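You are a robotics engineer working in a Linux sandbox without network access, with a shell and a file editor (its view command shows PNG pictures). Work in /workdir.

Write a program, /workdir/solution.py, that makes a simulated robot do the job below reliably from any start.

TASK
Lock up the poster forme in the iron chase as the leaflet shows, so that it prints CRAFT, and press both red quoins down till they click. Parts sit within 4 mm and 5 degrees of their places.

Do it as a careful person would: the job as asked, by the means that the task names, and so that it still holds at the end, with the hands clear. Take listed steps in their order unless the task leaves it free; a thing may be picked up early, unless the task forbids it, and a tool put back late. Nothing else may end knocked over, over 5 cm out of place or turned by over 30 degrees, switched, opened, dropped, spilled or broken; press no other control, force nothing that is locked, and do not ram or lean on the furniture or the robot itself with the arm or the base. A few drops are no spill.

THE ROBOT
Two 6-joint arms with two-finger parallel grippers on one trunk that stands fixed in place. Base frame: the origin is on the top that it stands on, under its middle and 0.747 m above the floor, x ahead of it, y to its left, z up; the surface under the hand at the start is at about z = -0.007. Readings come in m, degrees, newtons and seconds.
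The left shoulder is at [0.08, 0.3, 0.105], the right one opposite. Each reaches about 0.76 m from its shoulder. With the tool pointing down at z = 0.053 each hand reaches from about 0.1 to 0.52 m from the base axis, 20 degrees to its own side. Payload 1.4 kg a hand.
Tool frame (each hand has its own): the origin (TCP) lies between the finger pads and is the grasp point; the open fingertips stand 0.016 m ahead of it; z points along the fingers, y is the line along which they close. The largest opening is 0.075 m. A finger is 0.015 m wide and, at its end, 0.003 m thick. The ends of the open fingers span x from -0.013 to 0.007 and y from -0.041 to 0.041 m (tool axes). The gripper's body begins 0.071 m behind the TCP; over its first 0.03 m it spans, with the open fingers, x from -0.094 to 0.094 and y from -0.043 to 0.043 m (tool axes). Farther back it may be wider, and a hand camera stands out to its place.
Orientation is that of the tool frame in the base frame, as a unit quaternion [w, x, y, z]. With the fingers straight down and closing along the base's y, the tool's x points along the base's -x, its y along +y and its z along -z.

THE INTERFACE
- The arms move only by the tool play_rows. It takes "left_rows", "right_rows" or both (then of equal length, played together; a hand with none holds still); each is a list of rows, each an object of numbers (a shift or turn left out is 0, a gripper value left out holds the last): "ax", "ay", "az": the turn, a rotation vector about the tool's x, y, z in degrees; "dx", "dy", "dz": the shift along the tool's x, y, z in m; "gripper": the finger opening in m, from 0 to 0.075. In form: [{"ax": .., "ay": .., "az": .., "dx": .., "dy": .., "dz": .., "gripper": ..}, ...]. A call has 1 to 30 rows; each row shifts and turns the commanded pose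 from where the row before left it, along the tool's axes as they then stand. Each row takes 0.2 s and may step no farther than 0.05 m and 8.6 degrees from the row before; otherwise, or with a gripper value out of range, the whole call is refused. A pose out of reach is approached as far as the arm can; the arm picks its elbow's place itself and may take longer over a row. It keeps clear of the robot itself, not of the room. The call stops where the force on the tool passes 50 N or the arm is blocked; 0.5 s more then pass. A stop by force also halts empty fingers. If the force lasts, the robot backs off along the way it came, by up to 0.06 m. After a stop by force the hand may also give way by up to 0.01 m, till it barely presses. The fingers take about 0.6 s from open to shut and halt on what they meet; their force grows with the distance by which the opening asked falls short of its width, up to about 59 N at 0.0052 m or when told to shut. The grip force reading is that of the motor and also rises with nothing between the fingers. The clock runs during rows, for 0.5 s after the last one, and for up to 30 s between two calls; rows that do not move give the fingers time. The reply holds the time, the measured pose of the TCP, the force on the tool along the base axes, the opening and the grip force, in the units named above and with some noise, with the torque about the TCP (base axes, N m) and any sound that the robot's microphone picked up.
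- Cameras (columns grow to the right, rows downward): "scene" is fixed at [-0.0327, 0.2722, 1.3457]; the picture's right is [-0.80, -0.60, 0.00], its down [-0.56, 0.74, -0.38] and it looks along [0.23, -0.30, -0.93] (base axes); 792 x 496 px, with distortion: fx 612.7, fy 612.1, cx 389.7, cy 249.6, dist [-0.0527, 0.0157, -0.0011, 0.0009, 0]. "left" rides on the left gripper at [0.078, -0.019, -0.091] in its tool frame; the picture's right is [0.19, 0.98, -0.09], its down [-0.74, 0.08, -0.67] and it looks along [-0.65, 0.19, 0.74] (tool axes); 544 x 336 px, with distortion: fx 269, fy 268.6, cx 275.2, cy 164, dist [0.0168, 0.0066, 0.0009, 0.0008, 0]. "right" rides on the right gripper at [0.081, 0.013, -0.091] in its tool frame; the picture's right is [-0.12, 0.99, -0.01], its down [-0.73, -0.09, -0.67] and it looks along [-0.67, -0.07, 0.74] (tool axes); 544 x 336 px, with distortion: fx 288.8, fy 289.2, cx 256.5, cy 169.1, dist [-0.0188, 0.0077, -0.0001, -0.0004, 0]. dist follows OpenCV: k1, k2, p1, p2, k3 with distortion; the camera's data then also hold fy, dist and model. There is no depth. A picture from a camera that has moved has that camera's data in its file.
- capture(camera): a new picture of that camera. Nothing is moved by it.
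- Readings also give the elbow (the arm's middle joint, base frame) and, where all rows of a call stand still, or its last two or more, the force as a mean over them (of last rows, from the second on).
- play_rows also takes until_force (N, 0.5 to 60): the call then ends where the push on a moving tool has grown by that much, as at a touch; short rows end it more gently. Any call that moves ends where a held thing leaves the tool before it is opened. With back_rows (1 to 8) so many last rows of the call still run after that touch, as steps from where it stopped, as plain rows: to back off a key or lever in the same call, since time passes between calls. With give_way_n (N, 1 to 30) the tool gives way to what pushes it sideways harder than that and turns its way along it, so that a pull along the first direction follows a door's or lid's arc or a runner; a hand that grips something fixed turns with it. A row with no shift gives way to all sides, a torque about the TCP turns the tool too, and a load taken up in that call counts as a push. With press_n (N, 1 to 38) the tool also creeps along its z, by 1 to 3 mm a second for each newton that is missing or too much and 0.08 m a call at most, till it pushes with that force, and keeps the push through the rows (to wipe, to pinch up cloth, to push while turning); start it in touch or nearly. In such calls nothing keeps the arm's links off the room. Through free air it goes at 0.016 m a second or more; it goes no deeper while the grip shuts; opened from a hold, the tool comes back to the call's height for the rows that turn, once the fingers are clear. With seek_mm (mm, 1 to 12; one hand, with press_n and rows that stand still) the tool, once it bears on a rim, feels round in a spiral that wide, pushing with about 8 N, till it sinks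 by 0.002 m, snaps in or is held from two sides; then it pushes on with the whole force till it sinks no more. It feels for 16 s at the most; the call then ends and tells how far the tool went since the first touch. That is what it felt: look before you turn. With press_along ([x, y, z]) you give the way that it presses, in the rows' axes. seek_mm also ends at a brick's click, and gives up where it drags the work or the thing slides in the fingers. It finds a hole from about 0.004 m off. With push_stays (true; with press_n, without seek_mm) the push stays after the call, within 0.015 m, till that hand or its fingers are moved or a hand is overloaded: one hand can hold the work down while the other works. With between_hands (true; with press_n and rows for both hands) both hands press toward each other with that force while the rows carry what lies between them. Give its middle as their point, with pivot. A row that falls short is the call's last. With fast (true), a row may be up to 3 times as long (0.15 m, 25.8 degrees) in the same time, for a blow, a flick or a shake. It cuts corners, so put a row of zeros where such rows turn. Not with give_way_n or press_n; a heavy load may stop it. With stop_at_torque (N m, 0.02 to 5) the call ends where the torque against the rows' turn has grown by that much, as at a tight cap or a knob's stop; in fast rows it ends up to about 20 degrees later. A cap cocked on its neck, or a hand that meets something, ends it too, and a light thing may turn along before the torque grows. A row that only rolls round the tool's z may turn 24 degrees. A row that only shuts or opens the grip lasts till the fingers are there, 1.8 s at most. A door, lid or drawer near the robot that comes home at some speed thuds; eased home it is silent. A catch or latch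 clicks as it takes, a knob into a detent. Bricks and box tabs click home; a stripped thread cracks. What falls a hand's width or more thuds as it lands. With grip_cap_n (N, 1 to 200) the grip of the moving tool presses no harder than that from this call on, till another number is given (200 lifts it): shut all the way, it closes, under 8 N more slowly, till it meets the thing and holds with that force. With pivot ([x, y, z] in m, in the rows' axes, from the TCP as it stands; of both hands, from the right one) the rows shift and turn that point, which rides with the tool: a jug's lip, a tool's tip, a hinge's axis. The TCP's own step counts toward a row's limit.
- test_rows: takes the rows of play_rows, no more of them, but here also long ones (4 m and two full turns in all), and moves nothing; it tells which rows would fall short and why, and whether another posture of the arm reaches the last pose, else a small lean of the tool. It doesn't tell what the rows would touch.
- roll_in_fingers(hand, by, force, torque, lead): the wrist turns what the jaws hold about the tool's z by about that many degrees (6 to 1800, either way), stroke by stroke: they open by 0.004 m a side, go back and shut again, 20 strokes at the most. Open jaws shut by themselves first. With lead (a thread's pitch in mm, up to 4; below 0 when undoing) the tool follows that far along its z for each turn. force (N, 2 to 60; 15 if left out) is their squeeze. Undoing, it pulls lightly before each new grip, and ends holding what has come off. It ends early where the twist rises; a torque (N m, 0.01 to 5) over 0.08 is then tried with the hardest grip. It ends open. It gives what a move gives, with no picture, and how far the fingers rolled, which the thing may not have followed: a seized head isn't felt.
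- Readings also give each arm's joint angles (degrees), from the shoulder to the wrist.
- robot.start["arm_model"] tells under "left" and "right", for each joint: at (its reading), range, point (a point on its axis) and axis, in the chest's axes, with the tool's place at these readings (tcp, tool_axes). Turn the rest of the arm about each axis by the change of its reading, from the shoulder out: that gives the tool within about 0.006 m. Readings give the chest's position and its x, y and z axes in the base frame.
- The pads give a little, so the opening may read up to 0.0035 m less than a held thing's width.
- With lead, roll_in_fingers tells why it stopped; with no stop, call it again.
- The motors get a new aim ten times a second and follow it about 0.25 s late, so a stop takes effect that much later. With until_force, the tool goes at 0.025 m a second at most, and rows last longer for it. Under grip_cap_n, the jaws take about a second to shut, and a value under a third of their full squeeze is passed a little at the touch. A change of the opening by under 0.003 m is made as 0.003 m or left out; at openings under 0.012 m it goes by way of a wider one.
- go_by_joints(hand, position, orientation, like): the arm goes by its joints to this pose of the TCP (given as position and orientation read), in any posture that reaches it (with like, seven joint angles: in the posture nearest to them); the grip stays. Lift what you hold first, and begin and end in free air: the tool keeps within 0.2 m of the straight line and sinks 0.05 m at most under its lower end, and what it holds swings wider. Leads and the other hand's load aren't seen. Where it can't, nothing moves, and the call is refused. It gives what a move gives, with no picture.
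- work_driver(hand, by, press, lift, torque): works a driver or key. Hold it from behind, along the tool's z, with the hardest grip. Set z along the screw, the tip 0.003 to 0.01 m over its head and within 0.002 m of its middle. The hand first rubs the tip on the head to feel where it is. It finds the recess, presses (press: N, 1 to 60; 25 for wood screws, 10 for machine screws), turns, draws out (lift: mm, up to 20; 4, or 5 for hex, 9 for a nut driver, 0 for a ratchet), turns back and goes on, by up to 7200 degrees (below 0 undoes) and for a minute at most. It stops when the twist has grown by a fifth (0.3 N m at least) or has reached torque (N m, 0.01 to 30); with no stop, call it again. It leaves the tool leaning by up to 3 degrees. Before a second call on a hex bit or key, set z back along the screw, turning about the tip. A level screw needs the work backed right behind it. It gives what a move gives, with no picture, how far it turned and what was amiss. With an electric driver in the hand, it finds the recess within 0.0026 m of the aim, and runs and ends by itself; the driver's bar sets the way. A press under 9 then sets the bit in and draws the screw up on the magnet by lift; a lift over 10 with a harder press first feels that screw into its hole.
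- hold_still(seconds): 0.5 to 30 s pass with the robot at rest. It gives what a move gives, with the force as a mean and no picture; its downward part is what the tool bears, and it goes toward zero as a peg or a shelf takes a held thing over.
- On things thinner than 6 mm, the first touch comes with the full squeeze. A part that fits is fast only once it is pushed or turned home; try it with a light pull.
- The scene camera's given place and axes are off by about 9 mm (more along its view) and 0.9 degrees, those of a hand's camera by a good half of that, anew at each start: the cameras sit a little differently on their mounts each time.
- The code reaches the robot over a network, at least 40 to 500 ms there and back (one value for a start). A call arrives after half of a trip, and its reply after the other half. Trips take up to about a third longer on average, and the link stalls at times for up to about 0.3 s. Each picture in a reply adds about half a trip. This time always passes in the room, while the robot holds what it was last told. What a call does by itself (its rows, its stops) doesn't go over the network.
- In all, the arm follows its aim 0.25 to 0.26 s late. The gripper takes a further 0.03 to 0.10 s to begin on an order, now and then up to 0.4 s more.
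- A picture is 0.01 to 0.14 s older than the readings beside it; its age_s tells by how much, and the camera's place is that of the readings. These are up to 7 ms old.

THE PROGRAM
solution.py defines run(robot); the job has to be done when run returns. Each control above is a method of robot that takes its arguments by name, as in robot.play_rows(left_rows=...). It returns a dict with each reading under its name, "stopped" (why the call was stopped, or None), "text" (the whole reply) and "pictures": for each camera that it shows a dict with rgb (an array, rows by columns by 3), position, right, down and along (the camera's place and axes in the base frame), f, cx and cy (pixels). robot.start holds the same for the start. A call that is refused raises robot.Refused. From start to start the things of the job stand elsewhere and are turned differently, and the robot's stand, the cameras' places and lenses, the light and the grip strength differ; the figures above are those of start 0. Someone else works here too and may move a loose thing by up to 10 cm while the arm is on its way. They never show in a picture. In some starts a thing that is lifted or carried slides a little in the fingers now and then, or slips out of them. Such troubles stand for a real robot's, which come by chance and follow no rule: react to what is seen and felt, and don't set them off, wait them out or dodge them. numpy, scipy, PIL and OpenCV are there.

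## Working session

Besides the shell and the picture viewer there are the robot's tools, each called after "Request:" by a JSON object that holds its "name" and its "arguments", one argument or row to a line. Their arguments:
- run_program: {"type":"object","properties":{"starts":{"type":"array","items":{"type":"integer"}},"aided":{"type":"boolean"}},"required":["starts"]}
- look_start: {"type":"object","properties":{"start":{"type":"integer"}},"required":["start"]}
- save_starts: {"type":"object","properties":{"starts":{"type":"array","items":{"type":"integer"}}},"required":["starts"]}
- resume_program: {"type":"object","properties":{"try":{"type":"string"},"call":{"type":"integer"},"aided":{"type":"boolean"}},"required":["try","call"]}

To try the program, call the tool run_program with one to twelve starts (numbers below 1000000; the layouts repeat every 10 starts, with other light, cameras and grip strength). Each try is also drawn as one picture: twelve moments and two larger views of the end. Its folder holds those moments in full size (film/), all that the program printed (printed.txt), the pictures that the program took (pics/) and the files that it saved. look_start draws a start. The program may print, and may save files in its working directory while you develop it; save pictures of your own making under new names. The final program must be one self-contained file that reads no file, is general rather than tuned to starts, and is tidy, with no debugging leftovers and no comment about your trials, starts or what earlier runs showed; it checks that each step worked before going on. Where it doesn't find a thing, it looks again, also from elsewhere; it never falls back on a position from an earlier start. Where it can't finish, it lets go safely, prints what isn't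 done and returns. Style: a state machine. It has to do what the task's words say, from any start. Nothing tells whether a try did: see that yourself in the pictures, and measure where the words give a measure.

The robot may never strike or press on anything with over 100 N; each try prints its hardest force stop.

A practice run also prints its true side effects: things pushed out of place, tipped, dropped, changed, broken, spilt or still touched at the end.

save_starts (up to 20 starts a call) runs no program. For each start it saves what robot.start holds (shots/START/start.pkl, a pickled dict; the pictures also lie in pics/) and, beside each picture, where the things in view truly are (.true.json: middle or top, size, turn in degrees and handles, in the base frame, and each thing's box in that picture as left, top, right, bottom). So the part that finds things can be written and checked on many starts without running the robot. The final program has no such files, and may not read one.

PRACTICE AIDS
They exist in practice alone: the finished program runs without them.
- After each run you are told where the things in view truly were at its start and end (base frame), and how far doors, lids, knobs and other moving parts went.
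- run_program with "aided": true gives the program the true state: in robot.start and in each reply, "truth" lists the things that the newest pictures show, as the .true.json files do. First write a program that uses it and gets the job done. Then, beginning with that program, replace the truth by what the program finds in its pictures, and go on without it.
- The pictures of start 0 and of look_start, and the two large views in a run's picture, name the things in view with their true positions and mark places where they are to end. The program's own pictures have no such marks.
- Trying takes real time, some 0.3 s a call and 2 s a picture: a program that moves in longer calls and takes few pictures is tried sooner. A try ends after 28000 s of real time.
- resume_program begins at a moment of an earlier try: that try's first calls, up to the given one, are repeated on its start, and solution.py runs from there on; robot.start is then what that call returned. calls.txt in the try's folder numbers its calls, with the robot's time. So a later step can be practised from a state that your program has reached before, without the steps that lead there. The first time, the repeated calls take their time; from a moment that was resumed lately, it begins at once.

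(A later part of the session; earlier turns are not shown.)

View /workdir/v/a.png

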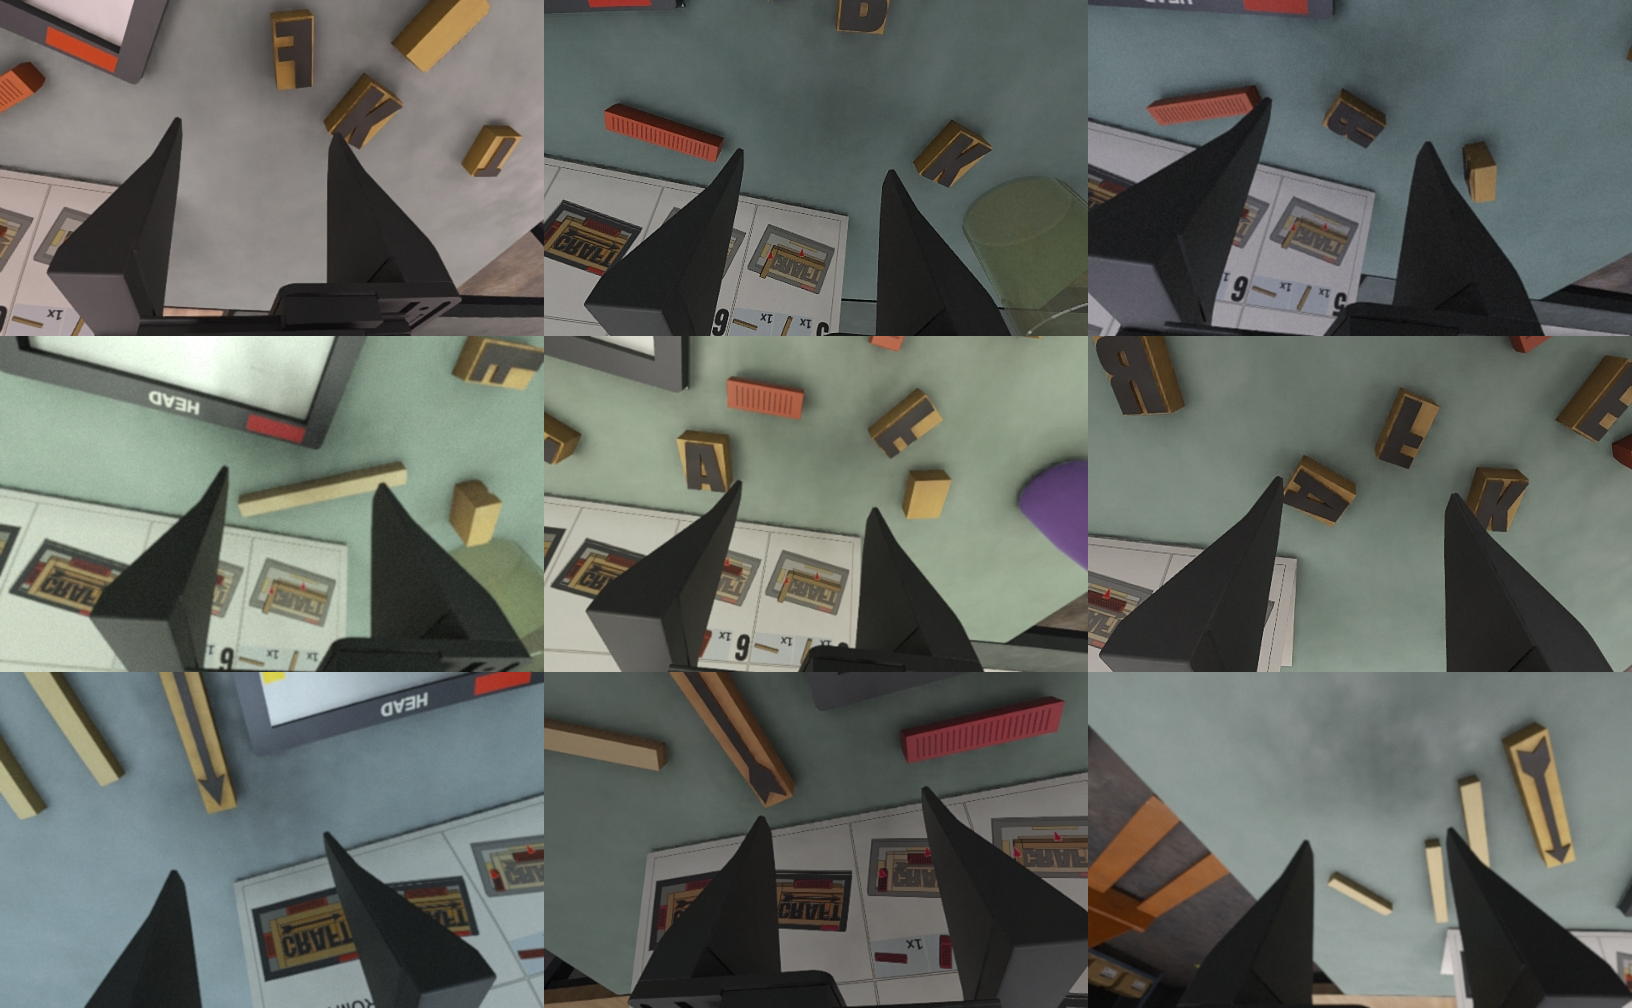

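```bash
cd /workdir; mkdir -p src; cat > src/kin.py <<'E'
import numpy as np
import cv2
from scipy.spatial.transform import Rotation as Rot


def rx(a):
    c, s = np.cos(a), np.sin(a)
    return np.array([[1, 0, 0], [0, c, -s], [0, s, c]])


def ry(a):
    c, s = np.cos(a), np.sin(a)
    return np.array([[c, 0, s], [0, 1, 0], [-s, 0, c]])


def rz(a):
    c, s = np.cos(a), np.sin(a)
    return np.array([[c, -s, 0], [s, c, 0], [0, 0, 1]])


def frame(R=None, p=(0, 0, 0)):
    T = np.eye(4)
    if R is not None:
        T[:3, :3] = R
    T[:3, 3] = p
    return T


def inv(T):
    return frame(T[:3, :3].T, -T[:3, :3].T @ T[:3, 3])


DOWN = np.diag([-1.0, 1.0, -1.0])
SIDE = {'left': 1, 'right': -1}
LIM = np.radians([[-148, 173], [-88, 118], [2, 175], [-88, 88], [2, 178], [-118, 118]])


def fk(hand, q):
    s = SIDE[hand]
    T = frame(rz(-s * q[0]), (0.06, 0.3 * s, 0.1047))
    T = T @ frame(ry(q[1]), (0.02, 0, 0))
    T = T @ frame(ry(q[2] - np.pi / 2), (0, 0, 0.264))
    T = T @ frame(ry(q[3] - np.pi / 2), (0.245, 0, 0.06))
    T = T @ frame(rx(s * (q[4] - np.pi / 2)), (0, 0, -0.074))
    T = T @ frame(rz(s * q[5]))
    return T @ frame(DOWN, (-0.044, 0, -0.1663))


def ik(hand, T):
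    s = SIDE[hand]
    W = T @ inv(frame(DOWN, (-0.044, 0, -0.1663)))
    p = W[:3, 3] - (0.06, 0.3 * s, 0.1047)
    a = np.arctan2(p[1], p[0])
    M = rz(-a) @ W[:3, :3]
    pitch, roll, spin = np.arctan2(M[0, 2], M[2, 2]), -np.arcsin(np.clip(M[1, 2], -1, 1)), np.arctan2(M[1, 0], M[1, 1])
    r = np.hypot(p[0], p[1]) - 0.02 + 0.074 * np.sin(pitch)
    z = p[2] + 0.074 * np.cos(pitch)
    l1, l2, d = 0.264, np.hypot(0.245, 0.06), np.hypot(r, z)
    c = (d * d - l1 * l1 - l2 * l2) / (2 * l1 * l2)
    if abs(c) > 1:
        return None
    bend = np.arccos(c)
    q1 = np.arctan2(r, z) - np.arctan2(l2 * np.sin(bend), l1 + l2 * np.cos(bend))
    q2 = bend + np.arctan2(0.06, 0.245)
    return np.array([-s * a, q1, q2, pitch - q1 - q2 + np.pi, s * roll + np.pi / 2, s * spin])


def ok(hand, T, m=2):
    q = ik(hand, T)
    return q is not None and (q > LIM[:, 0] + np.radians(m)).all() and (q < LIM[:, 1] - np.radians(m)).all()


def pose_of(r, h):
    w = list(r[h + '_orientation'])
    return frame(Rot.from_quat(w[1:] + w[:1]).as_matrix(), r[h + '_position'])


def joints_of(r, h):
    return np.radians(np.delete(r[h + '_joint angles'], 2))


def quat(R):
    x = Rot.from_matrix(R).as_quat()
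    return [float(x[3]), float(x[0]), float(x[1]), float(x[2])]


def tool(p, yaw=0, pitch=0, roll=0):
    return frame(rz(np.radians(yaw)) @ ry(-np.radians(pitch)) @ rx(np.radians(roll)) @ DOWN, p)
E
cat > t1.py <<'E'
import sys;sys.path.insert(0,'src')
from kin import *
import pickle
np.set_printoptions(precision=4,suppress=True,linewidth=150)
for s in range(20):
  d=pickle.load(open(f'shots/{s}/start.pkl','rb'))
  print(s,end=' ')
  for h in SIDE:
    print(d[h+'_position'],np.abs(fk(h,joints_of(d,h))-pose_of(d,h)).max().round(4),np.degrees(ik(h,pose_of(d,h))).round(0),end='')
  print()
for z in (0.01,0.06,0.12,0.2):
 for yaw in (0,90):
  for pitch in (-20,0,15,30):
    rs=[r for r in np.arange(0.0,0.8,0.005) if ok('right',frame(ry(-np.radians(pitch))@rz(np.radians(yaw))@DOWN,(0.06+r,-0.3,z)))]
    print(z,yaw,pitch,(round(min(rs),3),round(max(rs),3)) if rs else None,end=' | ')
  print()
E
python3 t1.py | sed 's/np.float64//g'
```

```text
0 [0.3975, 0.2959, 0.1024] 0.002 [ 0. 25. 79. 77. 90.  1.][0.3952, -0.2955, 0.1247] 0.0008 [ 0. 26. 73. 83. 90.  1.]
1 [0.3968, 0.2948, 0.109] 0.0022 [ 1. 25. 77. 78. 90.  1.][0.3977, -0.2955, 0.1178] 0.0004 [ 0. 26. 74. 81. 90.  1.]
2 [0.3975, 0.2952, 0.1105] 0.0009 [ 1. 25. 77. 79. 90.  1.][0.3961, -0.296, 0.1184] 0.0007 [ 1. 26. 74. 82. 90. -1.]
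3 [0.3976, 0.2949, 0.1223] 0.0006 [ 1. 26. 74. 81. 90.  1.][0.3942, -0.2955, 0.1237] 0.0015 [ 0. 26. 73. 83. 90.  1.]
4 [0.3961, 0.295, 0.1191] 0.001 [ 1. 25. 75. 81. 90.  1.][0.396, -0.2953, 0.1258] 0.0015 [ 0. 26. 73. 83. 90.  1.]
5 [0.3961, 0.295, 0.1124] 0.0007 [ 0. 25. 77. 79. 89.  0.][0.3962, -0.2958, 0.1186] 0.0007 [ 0. 26. 74. 82. 90. -0.]
6 [0.3963, 0.2972, 0.1239] 0.0023 [ 0. 25. 74. 82. 90.  1.][0.1607, -0.5425, 0.1241] 0.0017 [-59.   2. 103.  75.  91. -58.]
7 [0.3963, 0.2952, 0.1115] 0.0024 [ 0. 25. 77. 79. 90.  1.][0.3986, -0.295, 0.1182] 0.002 [ 0. 26. 74. 81. 89.  1.]
8 [0.3921, 0.2953, 0.1139] 0.0014 [ 0. 25. 76. 80. 90.  1.][0.3969, -0.2955, 0.1184] 0.0023 [ 0. 26. 74. 82. 90.  1.]
9 [0.3969, 0.2957, 0.1041] 0.0013 [ 0. 25. 79. 77. 90.  1.][0.3965, -0.2954, 0.1188] 0.0012 [ 1. 26. 74. 82. 90.  0.]
10 [0.3978, 0.2958, 0.1028] 0.0009 [ 0. 25. 79. 77. 90.  1.][0.3952, -0.2955, 0.125] 0.0014 [ 0. 26. 73. 83. 90.  1.]
11 [0.397, 0.2951, 0.109] 0.0017 [ 1. 25. 77. 78. 90.  1.][0.3978, -0.2952, 0.1176] 0.0004 [ 1. 26. 74. 81. 90.  1.]
12 [0.3976, 0.2952, 0.1104] 0.0017 [ 1. 25. 77. 79. 90.  1.][0.3962, -0.296, 0.1185] 0.0007 [ 1. 26. 74. 82. 90. -1.]
13 [0.3975, 0.2946, 0.1223] 0.0006 [ 1. 26. 74. 81. 90.  1.][0.3941, -0.2956, 0.1236] 0.0015 [ 0. 26. 73. 83. 90.  1.]
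14 [0.3961, 0.295, 0.1188] 0.001 [ 1. 25. 75. 81. 90.  1.][0.396, -0.2951, 0.1252] 0.0015 [ 1. 26. 73. 83. 90.  1.]
15 [0.3962, 0.295, 0.1125] 0.0007 [ 0. 25. 77. 79. 89.  0.][0.3963, -0.2956, 0.1185] 0.0007 [ 1. 26. 74. 82. 90. -0.]
16 [0.3966, 0.2969, 0.1237] 0.0023 [ 0. 25. 74. 82. 90.  1.][0.1608, -0.5423, 0.1242] 0.0028 [-59.   2. 103.  75.  91. -58.]
17 [0.3966, 0.2952, 0.1114] 0.0013 [ 0. 25. 77. 79. 90.  1.][0.3986, -0.2948, 0.1182] 0.002 [ 1. 26. 74. 81. 89.  1.]
18 [0.3921, 0.2953, 0.1139] 0.0007 [ 1. 25. 76. 80. 90.  1.][0.3969, -0.2957, 0.1187] 0.0014 [ 0. 26. 74. 82. 90.  1.]
19 [0.3969, 0.2958, 0.1042] 0.0009 [ 0. 25. 78. 77. 90.  1.][0.397, -0.2956, 0.1187] 0.0008 [ 1. 26. 74. 82. 90.  0.]
0.01 0 -20 ((0.0), (0.35)) | 0.01 0 0 ((0.0), (0.465)) | 0.01 0 15 ((0.01), (0.53)) | 0.01 0 30 ((0.065), (0.6)) | 
0.01 90 -20 ((0.0), (0.38)) | 0.01 90 0 ((0.0), (0.505)) | 0.01 90 15 ((0.0), (0.575)) | 0.01 90 30 ((0.0), (0.64)) | 
0.06 0 -20 ((0.0), (0.3)) | 0.06 0 0 ((0.01), (0.435)) | 0.06 0 15 ((0.025), (0.515)) | 0.06 0 30 ((0.05), (0.58)) | 
0.06 90 -20 ((0.035), (0.32)) | 0.06 90 0 ((0.035), (0.48)) | 0.06 90 15 ((0.05), (0.56)) | 0.06 90 30 ((0.08), (0.625)) | 
0.12 0 -20 None | 0.12 0 0 ((0.07), (0.38)) | 0.12 0 15 ((0.055), (0.48)) | 0.12 0 30 ((0.05), (0.555)) | 
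0.12 90 -20 None | 0.12 90 0 ((0.105), (0.42)) | 0.12 90 15 ((0.09), (0.53)) | 0.12 90 30 ((0.1), (0.6)) | 
0.2 0 -20 None | 0.2 0 0 None | 0.2 0 15 ((0.145), (0.39)) | 0.2 0 30 ((0.09), (0.5)) | 
0.2 90 -20 None | 0.2 90 0 None | 0.2 90 15 ((0.17), (0.45)) | 0.2 90 30 ((0.13), (0.555)) | 
```

```bash
cd /workdir; cat > src/dev.py <<'E'

import pickle, time
def cam_of(p):
    return frame(np.array([p['right'], p['down'], p['along']]).T, p['position'])
def look_pose(hand, X, eye, at, pref=0):
    z = np.array(at, float) - eye; z /= np.linalg.norm(z)
    x = np.cross(z, [0.01, 0.002, 1]); x /= np.linalg.norm(x)
    best = None
    for a in range(-180, 180, 5):
        T = frame(np.array([x, np.cross(z, x), z]).T @ rz(np.radians(a)), eye) @ inv(X)
        if ok(hand, T, 3) and T[2,3] > 0.06:
            q = ik(hand, T)
            c = abs(q[5] - np.radians(pref)) + abs(q[4] - np.pi / 2)
            if best is None or c < best[0]: best = (c, T)
    return best and best[1]
def gbj(robot, hand, T):
    q = np.insert(np.degrees(ik(hand, T)), 2, 0)
    return robot.go_by_joints(hand=hand, position=[float(x) for x in T[:3, 3]], orientation=quat(T[:3, :3]), like=[float(x) for x in q])
def show(r, h, T=None):
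    P = pose_of(r, h)
    e = '' if T is None else ('err', ((P[:3, 3] - T[:3, 3]) * 1000).round(1).tolist(), np.degrees(Rot.from_matrix(P[:3, :3] @ T[:3, :3].T).as_rotvec()).round(1).tolist(), np.degrees(joints_of(r,h)-ik(h,T)).round(1).tolist())
    print(round(r['time'], 1), r[h + '_position'], r[h + '_wrist_force'], r[h+'_opening'], r['stopped'], list(r['pictures']), *e)
E
cat src/kin.py src/dev.py > solution.py; cat >> solution.py <<'E'
def run(robot):
    s = robot.start
    print([a for a in dir(robot) if a[0] != '_'])
    h = 'right'
    X = inv(pose_of(s, h)) @ cam_of(s['pictures'][h])
    log = []
    r = robot.play_rows(right_rows=[{}]); print(r['text']); print(list(r)); show(r, h)
    r = robot.play_rows(right_rows=[{}]); show(r, h)
    for i in range(6):
        r = robot.play_rows(right_rows=[{'dy': 0.002}]); show(r, h)
    for i in range(8):
        r = robot.play_rows(right_rows=[{'dy': -0.002}]); show(r, h)
    n = np.array([-0.89, 0, 0.45]); u = np.array([0.45, 0, 0.89])
    for (a, y) in [(0.07, -0.24), (0.07, -0.14), (0.07, -0.03), (0.07, 0.07), (0.2, 0.02), (0.2, -0.14), (0.2, -0.24)]:
        at = np.array([0.526, y, -0.007]) + u * (a+0.02)
        T = look_pose(h, X, at + n * 0.19, at)
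        if T is None: print('none'); continue
        try:
            r = gbj(robot, h, T); show(r, h, T)
            r = robot.capture(camera=h); log.append(r)
        except robot.Refused as e: print(e)
    print(r['text'], list(r))
    r = gbj(robot, h, tool((0.3,-0.2,0.1))); print(r['text'])
E
```

```text
(no output)
```

Request:
{"name": "run_program", "arguments": {
  "starts": [0],
  "aided": true
}}

```text
start 0: the program ran to its end; ended at 37 s after 31 calls; force stops 0; side effects: none; picture: runs/003_start0/film.png
truly, at the start (base frame, m): iron chase middle [0.3, -0.091, 0.001], turned -86.0 degrees; wooden t letter middle [0.451, 0.082, 0.005], turned 70.0 degrees; wooden f letter middle [0.058, 0.151, 0.005], turned 25.0 degrees; wooden a letter middle [0.255, 0.108, 0.005], turned -56.0 degrees; wooden r letter middle [0.424, -0.132, 0.005], turned -162.0 degrees; wooden c letter middle [0.31, 0.162, 0.005], turned 84.0 degrees; wooden arrow block middle [0.269, -0.256, 0.005], turned -7.0 degrees; long furniture strip middle [0.136, -0.465, 0.001], turned -53.0 degrees; long furniture strip middle [0.289, -0.348, 0.001], turned 4.0 degrees; short furniture strip middle [0.426, -0.423, 0.001], turned -120.0 degrees; long wedge quoin middle [0.153, -0.009, 0.004], turned 70.0 degrees; short wedge quoin middle [0.153, 0.115, 0.004], turned -31.0 degrees; wooden k letter middle [0.387, 0.303, 0.005], turned -68.0 degrees; wooden e letter middle [0.36, 0.231, 0.006], turned -111.0 degrees; cardboard core middle [0.327, -0.574, 0.126], turned 11.0 degrees; tub middle [0.644, -0.452, 0.057], turned -110.0 degrees
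truly, at the end (base frame, m): iron chase middle [0.3, -0.091, 0.001], turned -86.0 degrees; wooden t letter middle [0.451, 0.082, 0.005], turned 70.0 degrees; wooden f letter middle [0.058, 0.151, 0.005], turned 25.0 degrees; wooden a letter middle [0.255, 0.108, 0.005], turned -56.0 degrees; wooden r letter middle [0.424, -0.132, 0.005], turned -162.0 degrees; wooden c letter middle [0.31, 0.162, 0.005], turned 84.0 degrees; wooden arrow block middle [0.269, -0.256, 0.005], turned -7.0 degrees; long furniture strip middle [0.289, -0.348, 0.001], turned 4.0 degrees; short furniture strip middle [0.426, -0.423, 0.001], turned -120.0 degrees; long wedge quoin middle [0.153, -0.009, 0.004], turned 70.0 degrees; short wedge quoin middle [0.153, 0.115, 0.004], turned -31.0 degrees; wooden k letter middle [0.387, 0.303, 0.005], turned -68.0 degrees; wooden e letter middle [0.36, 0.231, 0.006], turned -111.0 degrees; poster forme leaflet middle [0.622, -0.086, 0.126], turned -92.0 degrees; cardboard core middle [0.327, -0.574, 0.126], turned 11.0 degrees; tub middle [0.644, -0.452, 0.057], turned -110.0 degrees
.3, -0.8] 0.075 None []
5.9 [0.3951, -0.2915, 0.1251] [-0.1, -0.4, -0.2] 0.075 None []
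7.1 [0.395, -0.2894, 0.1249] [-0.1, -0.4, -0.8] 0.075 None []
8.4 [0.3951, -0.2876, 0.1247] [0.8, -0.1, 0.5] 0.075 None []
9.6 [0.3947, -0.2852, 0.1245] [-0.1, 0.0, -0.5] 0.075 None []
10.9 [0.3948, -0.2852, 0.1245] [-0.7, 0.6, -0.9] 0.075 None []
12.1 [0.3949, -0.2867, 0.1248] [-0.2, 0.6, 0.4] 0.075 None []
13.4 [0.395, -0.2872, 0.1249] [-1.2, 0.6, 0.4] 0.075 None []
14.7 [0.3947, -0.2887, 0.1247] [-1.5, 0.5, 0.2] 0.075 None []
15.9 [0.3951, -0.2906, 0.1247] [0.2, -0.7, -1.0] 0.075 None []
17.1 [0.3949, -0.2929, 0.1247] [-0.9, 0.4, -0.3] 0.075 None []
18.4 [0.3951, -0.2952, 0.1248] [-0.5, -0.1, -0.2] 0.075 None []
19.6 [0.3949, -0.2966, 0.1247] [-0.8, -0.4, -0.8] 0.075 None []
21.1 [0.503, -0.2475, 0.1037] [-0.5, -1.2, 0.9] 0.075 None [] err [-3.3, -1.9, 2.0] [0.0, 0.3, 0.3] [-0.3, -0.6, 0.5, 0.3, -0.3, -0.5]
23.4 [0.5043, -0.1456, 0.1036] [-1.9, -0.5, -0.9] 0.075 None [] err [-1.8, -0.2, 2.3] [0.3, -0.1, 0.5] [-0.1, -0.8, 0.8, -0.4, -0.5, -0.4]
25.7 [0.5044, -0.0356, 0.1048] [-3.2, -2.4, -1.1] 0.075 None [] err [-1.4, -0.4, 3.9] [0.4, -0.3, 0.6] [-0.1, -1.0, 1.1, -0.6, -0.5, -0.4]
27.8 [0.503, 0.0616, 0.1033] [-2.3, -2.1, -0.7] 0.075 None [] err [-2.3, -4.0, 3.6] [-0.6, -0.3, 0.1] [-0.1, -1.3, 1.4, -0.1, 0.5, -0.4]
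30.0 [0.5666, 0.0148, 0.2098] [1.0, 0.0, 1.3] 0.075 None [] err [3.6, -3.3, -4.1] [-0.7, 0.2, -0.6] [-0.3, 0.8, -1.1, 0.8, 0.6, -0.3]
32.2 [0.5657, -0.1489, 0.2198] [-0.1, -0.1, 0.8] 0.075 None [] err [2.4, -5.7, 5.3] [0.1, -0.8, -1.1] [-0.6, -1.3, 1.6, -1.4, 0.3, 0.5]
34.4 [0.5677, -0.2477, 0.2021] [-1.4, 0.1, -0.9] 0.075 None [] err [4.5, -4.9, -12.2] [-0.5, 1.7, -1.0] [-0.3, 2.0, -1.3, 0.6, 1.0, 0.5]
taken ['stopped', 'text', 'taken', 'truth', 'pictures']
time: 37.1
left_position: [0.3977, 0.2956, 0.1028]
left_orientation: [-0.006, -0.002, 1.0, -0.002]
left_wrist_force: [-0.9, 0.5, 0.4]
left_ft_torque: [0.01, 0.03, -0.05]
left_opening: 0.075
left_grasp_force: 0.0
left_joint angles: [0.5, 25.2, 0.0, 79.0, 76.6, 89.7, 0.7]
left_elbow: [0.1921, 0.2991, 0.344]
right_position: [0.3012, -0.1998, 0.0963]
right_orientation: [-0.004, 0.004, 1.0, 0.003]
right_wrist_force: [1.6, 0.4, -0.3]
right_ft_torque: [0.04, -0.01, -0.02]
right_opening: 0.075
right_grasp_force: 0.1
right_joint angles: [19.0, 7.1, 0.0, 103.6, 69.5, 89.6, 19.6]
right_elbow: [0.11, -0.2829, 0.3669]
chest position: [0.0, -0.0, 0.1047]
chest axes: [[1.0, 0.0, 0.0], [0.0, 1.0, 0.0], [0.0, 0.0, 1.0]]
```

```bash
cd /workdir; ls runs/003_start0 runs/003_start0/pics; head -26 runs/003_start0/printed.txt | cut -c1-600 | grep -v ^left; head -3 runs/003_start0/calls.txt; cat > mont.py <<'E'
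import cv2,sys,numpy as np
def mont(ims,n=3,out='v/a.png',s=1):
    ims=[cv2.imread(i) if isinstance(i,str) else i for i in ims]
    H=max(i.shape[0] for i in ims);W=max(i.shape[1] for i in ims)
    ims=[cv2.copyMakeBorder(i,0,H-i.shape[0],0,W-i.shape[1],0) for i in ims]
    while len(ims)%n: ims.append(ims[0]*0)
    m=np.vstack([np.hstack(ims[k:k+n]) for k in range(0,len(ims),n)])
    cv2.imwrite(out,cv2.resize(m,None,fx=s,fy=s,interpolation=cv2.INTER_CUBIC if s>1 else cv2.INTER_AREA))
if __name__=='__main__':
    mont(sys.argv[3:],int(sys.argv[1]),s=float(sys.argv[2]))
E
python3 mont.py 3 1 runs/003_start0/pics/*right.png
```

```text
runs/003_start0:
calls.txt
film
film.png
pics
printed.txt
solution.py

runs/003_start0/pics:
000_left.json
000_left.png
000_right.json
000_right.png
000_scene.json
000_scene.png
021_right.json
021_right.png
024_right.json
024_right.png
026_right.json
026_right.png
028_right.json
028_right.png
031_right.json
031_right.png
033_right.json
033_right.png
035_right.json
035_right.png
['Refused', 'start']
time: 1.1
right_position: [0.3952, -0.2953, 0.1247]
right_orientation: [-0.017, 0.001, 1.0, 0.003]
right_wrist_force: [-0.1, -0.2, 0.0]
right_mean force: [0.39, -0.07, 0.02]
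right_ft_torque: [-0.01, 0.01, -0.03]
right_opening: 0.075
right_grasp_force: 0.0
right_joint angles: [0.5, 26.1, 0.0, 72.8, 83.1, 89.6, 0.7]
right_elbow: [0.1958, -0.2989, 0.342]
right joints allow a turn about the tool's z of: [120.0, -120.0]
chest position: [0.0, -0.0, 0.1047]
chest axes: [[1.0, 0.0, 0.0], [0.0, 1.0, 0.0], [0.0, 0.0, 1.0]]
['stopped', 'text', 'time', 'left_position', 'left_orientation', 'left_wrist_force', 'left_mean force', 'left_ft_torque', 'left_opening', 'left_grasp_force', 'left_joint angles', 'left_elbow', 'right_position', 'right_orientation', 'right_wrist_force', 'right_mean force', 'right_ft_torque', 'right_opening', 'right_grasp_force', 'right_joint angles', 'right_elbow', "right joints allow a turn about the tool's z of", 'chest position', 'chest axes', 'truth', 'pictures']
1.1 [0.3952, -0.2953, 0.1247] [-0.1, -0.2, 0.0] 0.075 None []
2.3 [0.3952, -0.2953, 0.1247] [0.0, -0.3, -0.1] 0.075 None []
1 1.1 s play_rows
2 2.3 s play_rows
3 3.5 s play_rows
```

View /workdir/v/a.png

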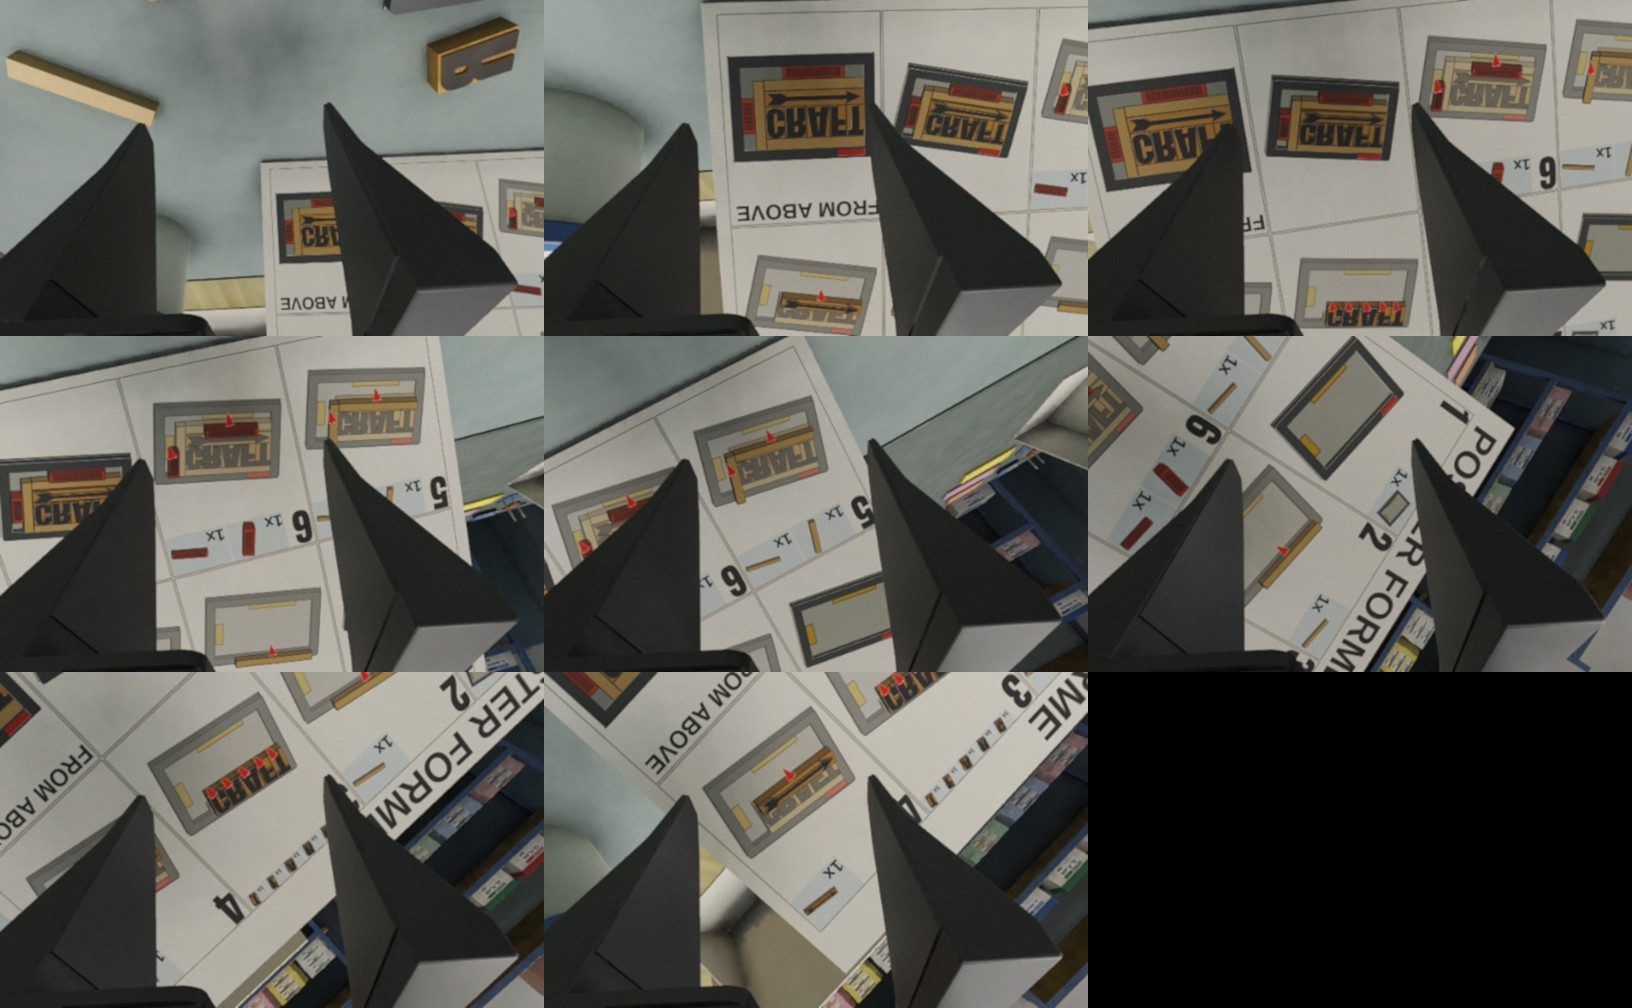

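```bash
cd /workdir; python3 -c "
from mont import *
a=cv2.imread('runs/003_start0/pics/021_right.png')[40:175,170:345][::-1,::-1]
b=cv2.imread('runs/003_start0/pics/026_right.png')[50:230,140:315][::-1,::-1]
g=lambda x:(255*(x/255.)**0.7).astype('uint8')
mont([g(a),g(b)],2,s=5)"
```

```text
(no output)
```

View /workdir/v/a.png

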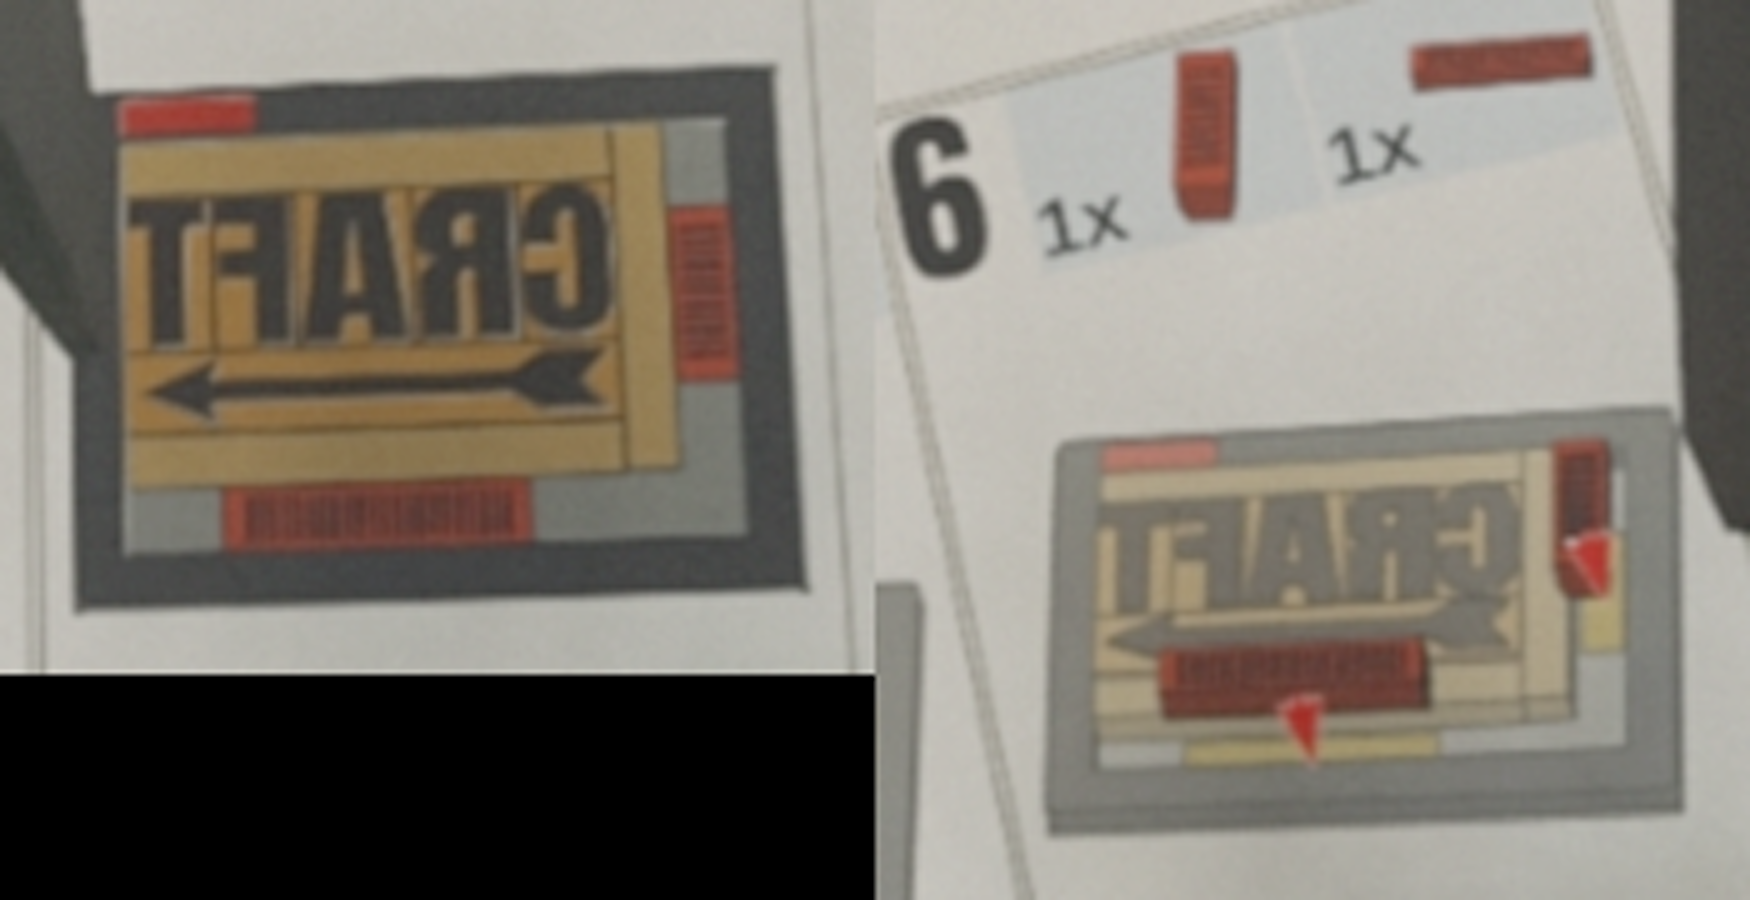

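```bash
cd /workdir; cat src/kin.py src/dev.py > solution.py; cat >> solution.py <<'E'
def run(robot):
    s = robot.start
    rng = np.random.default_rng(1)
    c = np.array([t for t in s['truth'] if t['name'] == 'iron chase'][0]['centre'])
    log = [('start', s, s)]
    for h in ('right', 'left'):
        X = inv(pose_of(s, h)) @ cam_of(s['pictures'][h])
        Ts = []
        while len(Ts) < 28:
            d = rng.uniform(0.17, 0.26) if len(Ts) < 18 else rng.uniform(0.26, 0.42)
            az = rng.uniform(-np.pi, np.pi); el = np.radians(rng.uniform(35, 85))
            at = c + np.r_[rng.uniform(-.03, .03, 2), 0] - 0.05 * np.array([np.cos(az), np.sin(az), 0])
            eye = at + d * np.array([np.cos(az) * np.cos(el), np.sin(az) * np.cos(el), np.sin(el)])
            T = look_pose(h, X, eye, at, rng.uniform(-100, 100))
            if T is not None and T[2, 2] < -0.7 and T[0,3]<0.42 and T[2,3]>0.075: Ts.append(T)
        Ts.sort(key=lambda T: ik(h, T)[5])
        for T in Ts:
            try:
                r = gbj(robot, h, T)
                log.append((h, r, robot.capture(camera=h), T))
            except robot.Refused as e: print(e)
        gbj(robot, h, tool((0.35, 0.36 * SIDE[h], 0.12)))
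    pickle.dump(log, open('log.pkl', 'wb'))
E
```

```text
(no output)
```

Request:
{"name": "run_program", "arguments": {
  "starts": [0,3],
  "aided": true
}}

```text
start 0: the program ran to its end; ended at 130 s after 114 calls; force stops 0; side effects: none; picture: runs/004_start0/film.png
truly, at the start (base frame, m): iron chase middle [0.3, -0.091, 0.001], turned -86.0 degrees; wooden t letter middle [0.451, 0.082, 0.005], turned 70.0 degrees; wooden f letter middle [0.058, 0.151, 0.005], turned 25.0 degrees; wooden a letter middle [0.255, 0.108, 0.005], turned -56.0 degrees; wooden r letter middle [0.424, -0.132, 0.005], turned -162.0 degrees; wooden c letter middle [0.31, 0.162, 0.005], turned 84.0 degrees; wooden arrow block middle [0.269, -0.256, 0.005], turned -7.0 degrees; long furniture strip middle [0.136, -0.465, 0.001], turned -53.0 degrees; long furniture strip middle [0.289, -0.348, 0.001], turned 4.0 degrees; short furniture strip middle [0.426, -0.423, 0.001], turned -120.0 degrees; long wedge quoin middle [0.153, -0.009, 0.004], turned 70.0 degrees; short wedge quoin middle [0.153, 0.115, 0.004], turned -31.0 degrees; wooden k letter middle [0.387, 0.303, 0.005], turned -68.0 degrees; wooden e letter middle [0.36, 0.231, 0.006], turned -111.0 degrees; cardboard core middle [0.327, -0.574, 0.126], turned 11.0 degrees; tub middle [0.644, -0.452, 0.057], turned -110.0 degrees
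truly, at the end (base frame, m): iron chase middle [0.3, -0.091, 0.001], turned -86.0 degrees; wooden t letter middle [0.451, 0.082, 0.005], turned 70.0 degrees; wooden f letter middle [0.058, 0.151, 0.005], turned 25.0 degrees; wooden a letter middle [0.255, 0.108, 0.005], turned -56.0 degrees; wooden r letter middle [0.424, -0.132, 0.005], turned -162.0 degrees; wooden c letter middle [0.31, 0.162, 0.005], turned 84.0 degrees; wooden arrow block middle [0.269, -0.256, 0.005], turned -7.0 degrees; long furniture strip middle [0.289, -0.348, 0.001], turned 4.0 degrees; short furniture strip middle [0.426, -0.423, 0.001], turned -120.0 degrees; long wedge quoin middle [0.153, -0.009, 0.004], turned 70.0 degrees; short wedge quoin middle [0.153, 0.115, 0.004], turned -31.0 degrees; wooden k letter middle [0.387, 0.303, 0.005], turned -68.0 degrees; wooden e letter middle [0.36, 0.231, 0.006], turned -111.0 degrees; cardboard core middle [0.327, -0.574, 0.126], turned 11.0 degrees; chemical bottle middle [0.457, -0.616, 0.1], turned -164.0 degrees; tub middle [0.644, -0.452, 0.057], turned -110.0 degrees

start 3: the program ran to its end; ended at 90 s after 114 calls; force stops 0; side effects: none; picture: runs/004_start3/film.png
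truly, at the start (base frame, m): iron chase middle [0.292, 0.066, -0.001], turned -81.0 degrees; wooden t letter middle [0.156, 0.286, 0.003], turned 36.0 degrees; wooden f letter middle [0.312, 0.245, 0.003], turned -47.0 degrees; wooden a letter middle [0.189, 0.454, 0.003], turned 9.0 degrees; wooden r letter middle [0.323, 0.315, 0.003], turned -85.0 degrees; wooden c letter middle [0.078, 0.158, 0.003], turned -165.0 degrees; wooden arrow block middle [0.376, -0.067, 0.003], turned 5.0 degrees; long furniture strip middle [0.389, -0.148, -0.001], turned 8.0 degrees; long furniture strip middle [0.198, -0.177, -0.001], turned -13.0 degrees; short furniture strip middle [0.466, -0.281, -0.001], turned 35.0 degrees; long wedge quoin middle [0.457, 0.163, 0.002], turned -103.0 degrees; short wedge quoin middle [0.219, 0.299, 0.002], turned 0.0 degrees; cardboard core middle [0.528, -0.419, 0.137], turned -123.0 degrees; wooden k letter middle [0.44, 0.431, 0.003], turned -108.0 degrees; wooden e letter middle [0.285, 0.411, 0.018], turned -122.0 degrees; poster forme leaflet middle [0.618, 0.136, 0.124], turned -96.0 degrees
truly, at the end (base frame, m): iron chase middle [0.348, 0.077, -0.001], turned -81.0 degrees; wooden t letter middle [0.156, 0.286, 0.003], turned 36.0 degrees; wooden f letter middle [0.312, 0.245, 0.003], turned -47.0 degrees; wooden a letter middle [0.189, 0.454, 0.003], turned 9.0 degrees; wooden r letter middle [0.323, 0.315, 0.003], turned -85.0 degrees; wooden c letter middle [0.078, 0.158, 0.003], turned -165.0 degrees; wooden arrow block middle [0.376, -0.067, 0.003], turned 5.0 degrees; long furniture strip middle [0.389, -0.148, -0.001], turned 8.0 degrees; long furniture strip middle [0.198, -0.177, -0.001], turned -13.0 degrees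; short furniture strip middle [0.466, -0.281, -0.001], turned 35.0 degrees; long wedge quoin middle [0.457, 0.163, 0.002], turned -103.0 degrees; short wedge quoin middle [0.219, 0.299, 0.002], turned 0.0 degrees; wooden e letter middle [0.285, 0.411, 0.018], turned -122.0 degrees; wooden k letter middle [0.44, 0.431, 0.003], turned -108.0 degrees; cardboard core middle [0.528, -0.419, 0.137], turned -123.0 degrees; tub middle [0.271, 0.601, 0.056], turned -173.0 degrees
```

```bash
cd /workdir; ls runs runs/004*; python3 mont.py 6 0.55 $(ls runs/004_start0/pics/*t.png | awk 'NR%2==0')
```

```text
runs:
002_start1
003_start0
004_start0
004_start3

runs/004_start0:
calls.txt
film
film.png
log.pkl
pics
printed.txt
solution.py

runs/004_start3:
calls.txt
film
film.png
log.pkl
pics
printed.txt
solution.py
```

View /workdir/v/a.png

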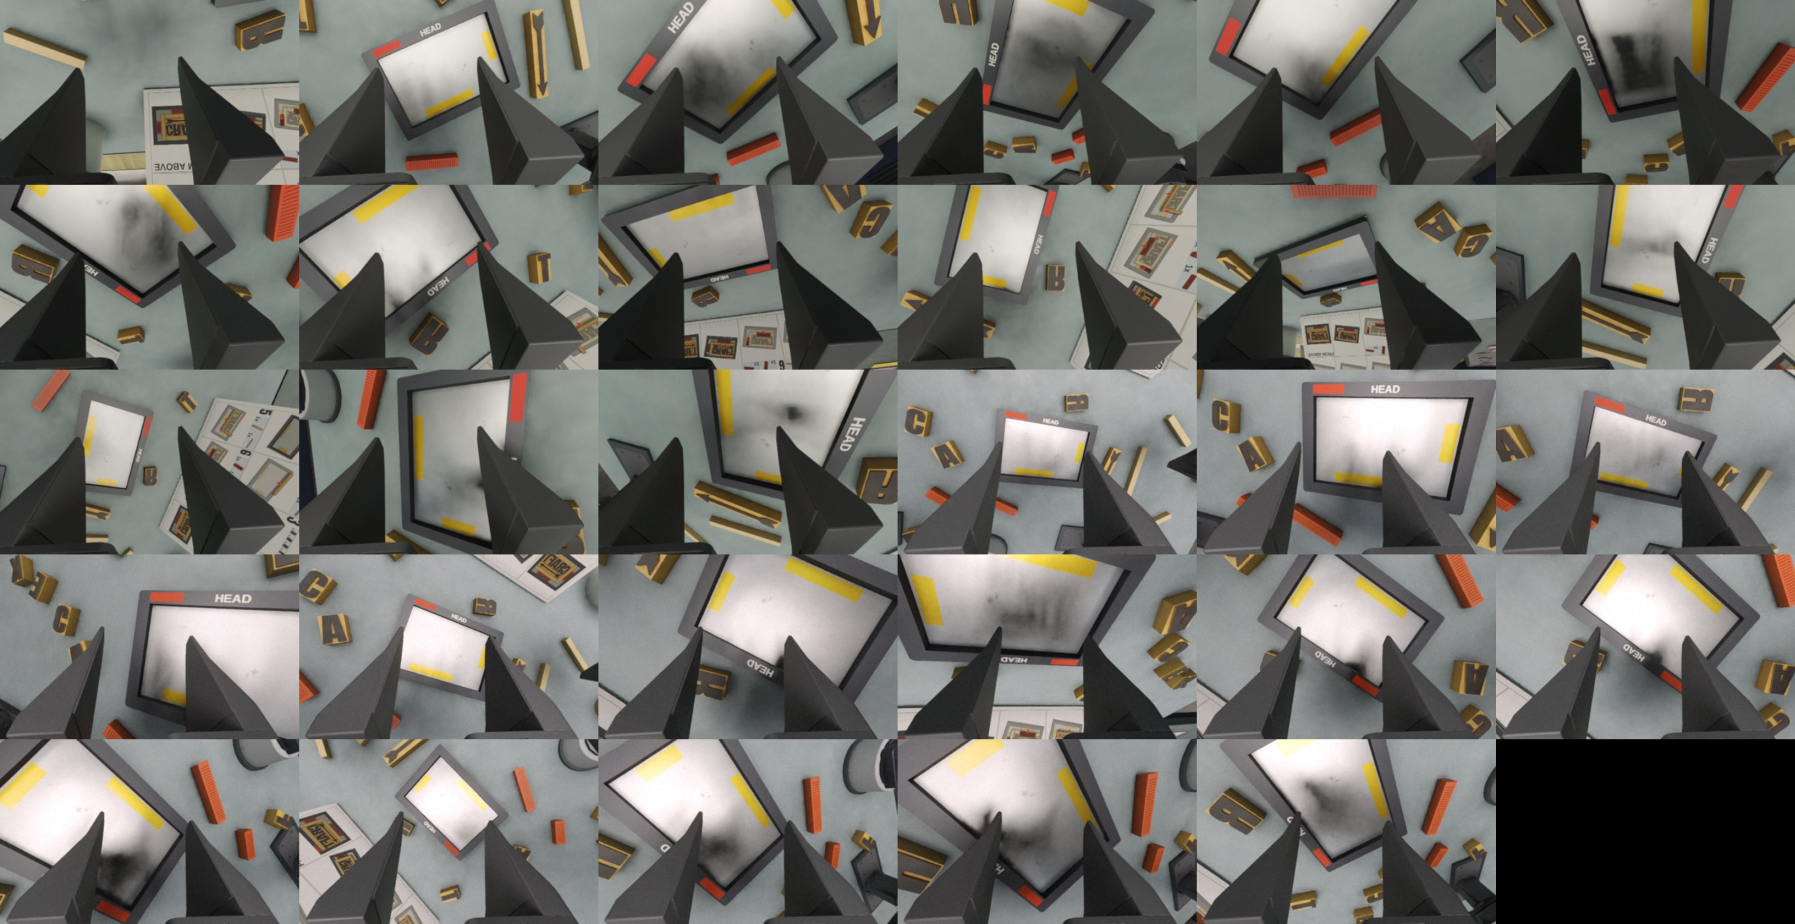

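```bash
cd /workdir; cat > an.py <<'E'
import sys;sys.path.insert(0,'src')
from kin import *
exec(open('src/dev.py').read())
from mont import mont
np.set_printoptions(precision=3,suppress=True,linewidth=170)
def proj(p,C,P):
    X=(np.asarray(P)-C[:3,3])@C[:3,:3]
    x=X[...,0]/X[...,2];y=X[...,1]/X[...,2];k1,k2,p1,p2,k3=p['dist'];r=x*x+y*y;g=1+r*(k1+r*k2)
    return np.stack([p['f']*(x*g+2*p1*x*y+p2*(r+2*x*x))+p['cx'],p['fy']*(y*g+p1*(r+2*y*y)+2*p2*x*y)+p['cy']],-1)
CO=np.array([[a,b,c] for a in(-.5,.5) for b in(-.5,.5) for c in(-.5,.5)])
def corners(t): return (CO*t['size'])@rz(np.radians(t['yaw'])).T+t['centre']
def drawbox(im,p,C,t,col,s=1):
    if (((corners(t)-C[:3,3])@C[:3,2])<0.03).any(): return
    u=((proj(p,C,corners(t))+.5)*s-.5)
    if np.abs(u).max()>3000: return
    for i in range(8):
        for b in(1,2,4):
            if i&b==0: cv2.line(im,tuple((u[i]*16).astype(int)),tuple((u[i|b]*16).astype(int)),col,1,cv2.LINE_AA,4)
E
cat > t2.py <<'E'
from an import *
log=pickle.load(open('runs/004_start0/log.pkl','rb'))
ims=[]
for e in [log[i] for i in (2,16,18,30,32,40)]:
    h,r,c,T=e;p=c['pictures'][h];im=p['rgb'][...,::-1].copy()
    for t in c['truth']:
        drawbox(im,p,cam_of(p),t,(0,255,0))
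        if 'box' in t: cv2.rectangle(im,t['box'][:2],t['box'][2:],(255,0,255))
    ims.append(im)
    print((inv(pose_of(r,h))@cam_of(p))[:3].ravel().round(4))
mont(ims)
E
python3 t2.py
```

```text
[-0.113 -0.734 -0.669  0.08   0.994 -0.092 -0.067  0.014 -0.012 -0.672  0.74  -0.092]
[-0.117 -0.737 -0.666  0.081  0.993 -0.093 -0.071  0.015 -0.009 -0.669  0.743 -0.092]
[-0.119 -0.735 -0.667  0.08   0.993 -0.095 -0.073  0.014 -0.01  -0.671  0.741 -0.092]
[ 0.19  -0.738 -0.647  0.08   0.977  0.078  0.198 -0.018 -0.096 -0.67   0.736 -0.094]
[ 0.188 -0.738 -0.649  0.079  0.978  0.081  0.191 -0.019 -0.089 -0.67   0.737 -0.092]
[ 0.218 -0.742 -0.633  0.076  0.97   0.095  0.223 -0.018 -0.106 -0.663  0.741 -0.089]
```

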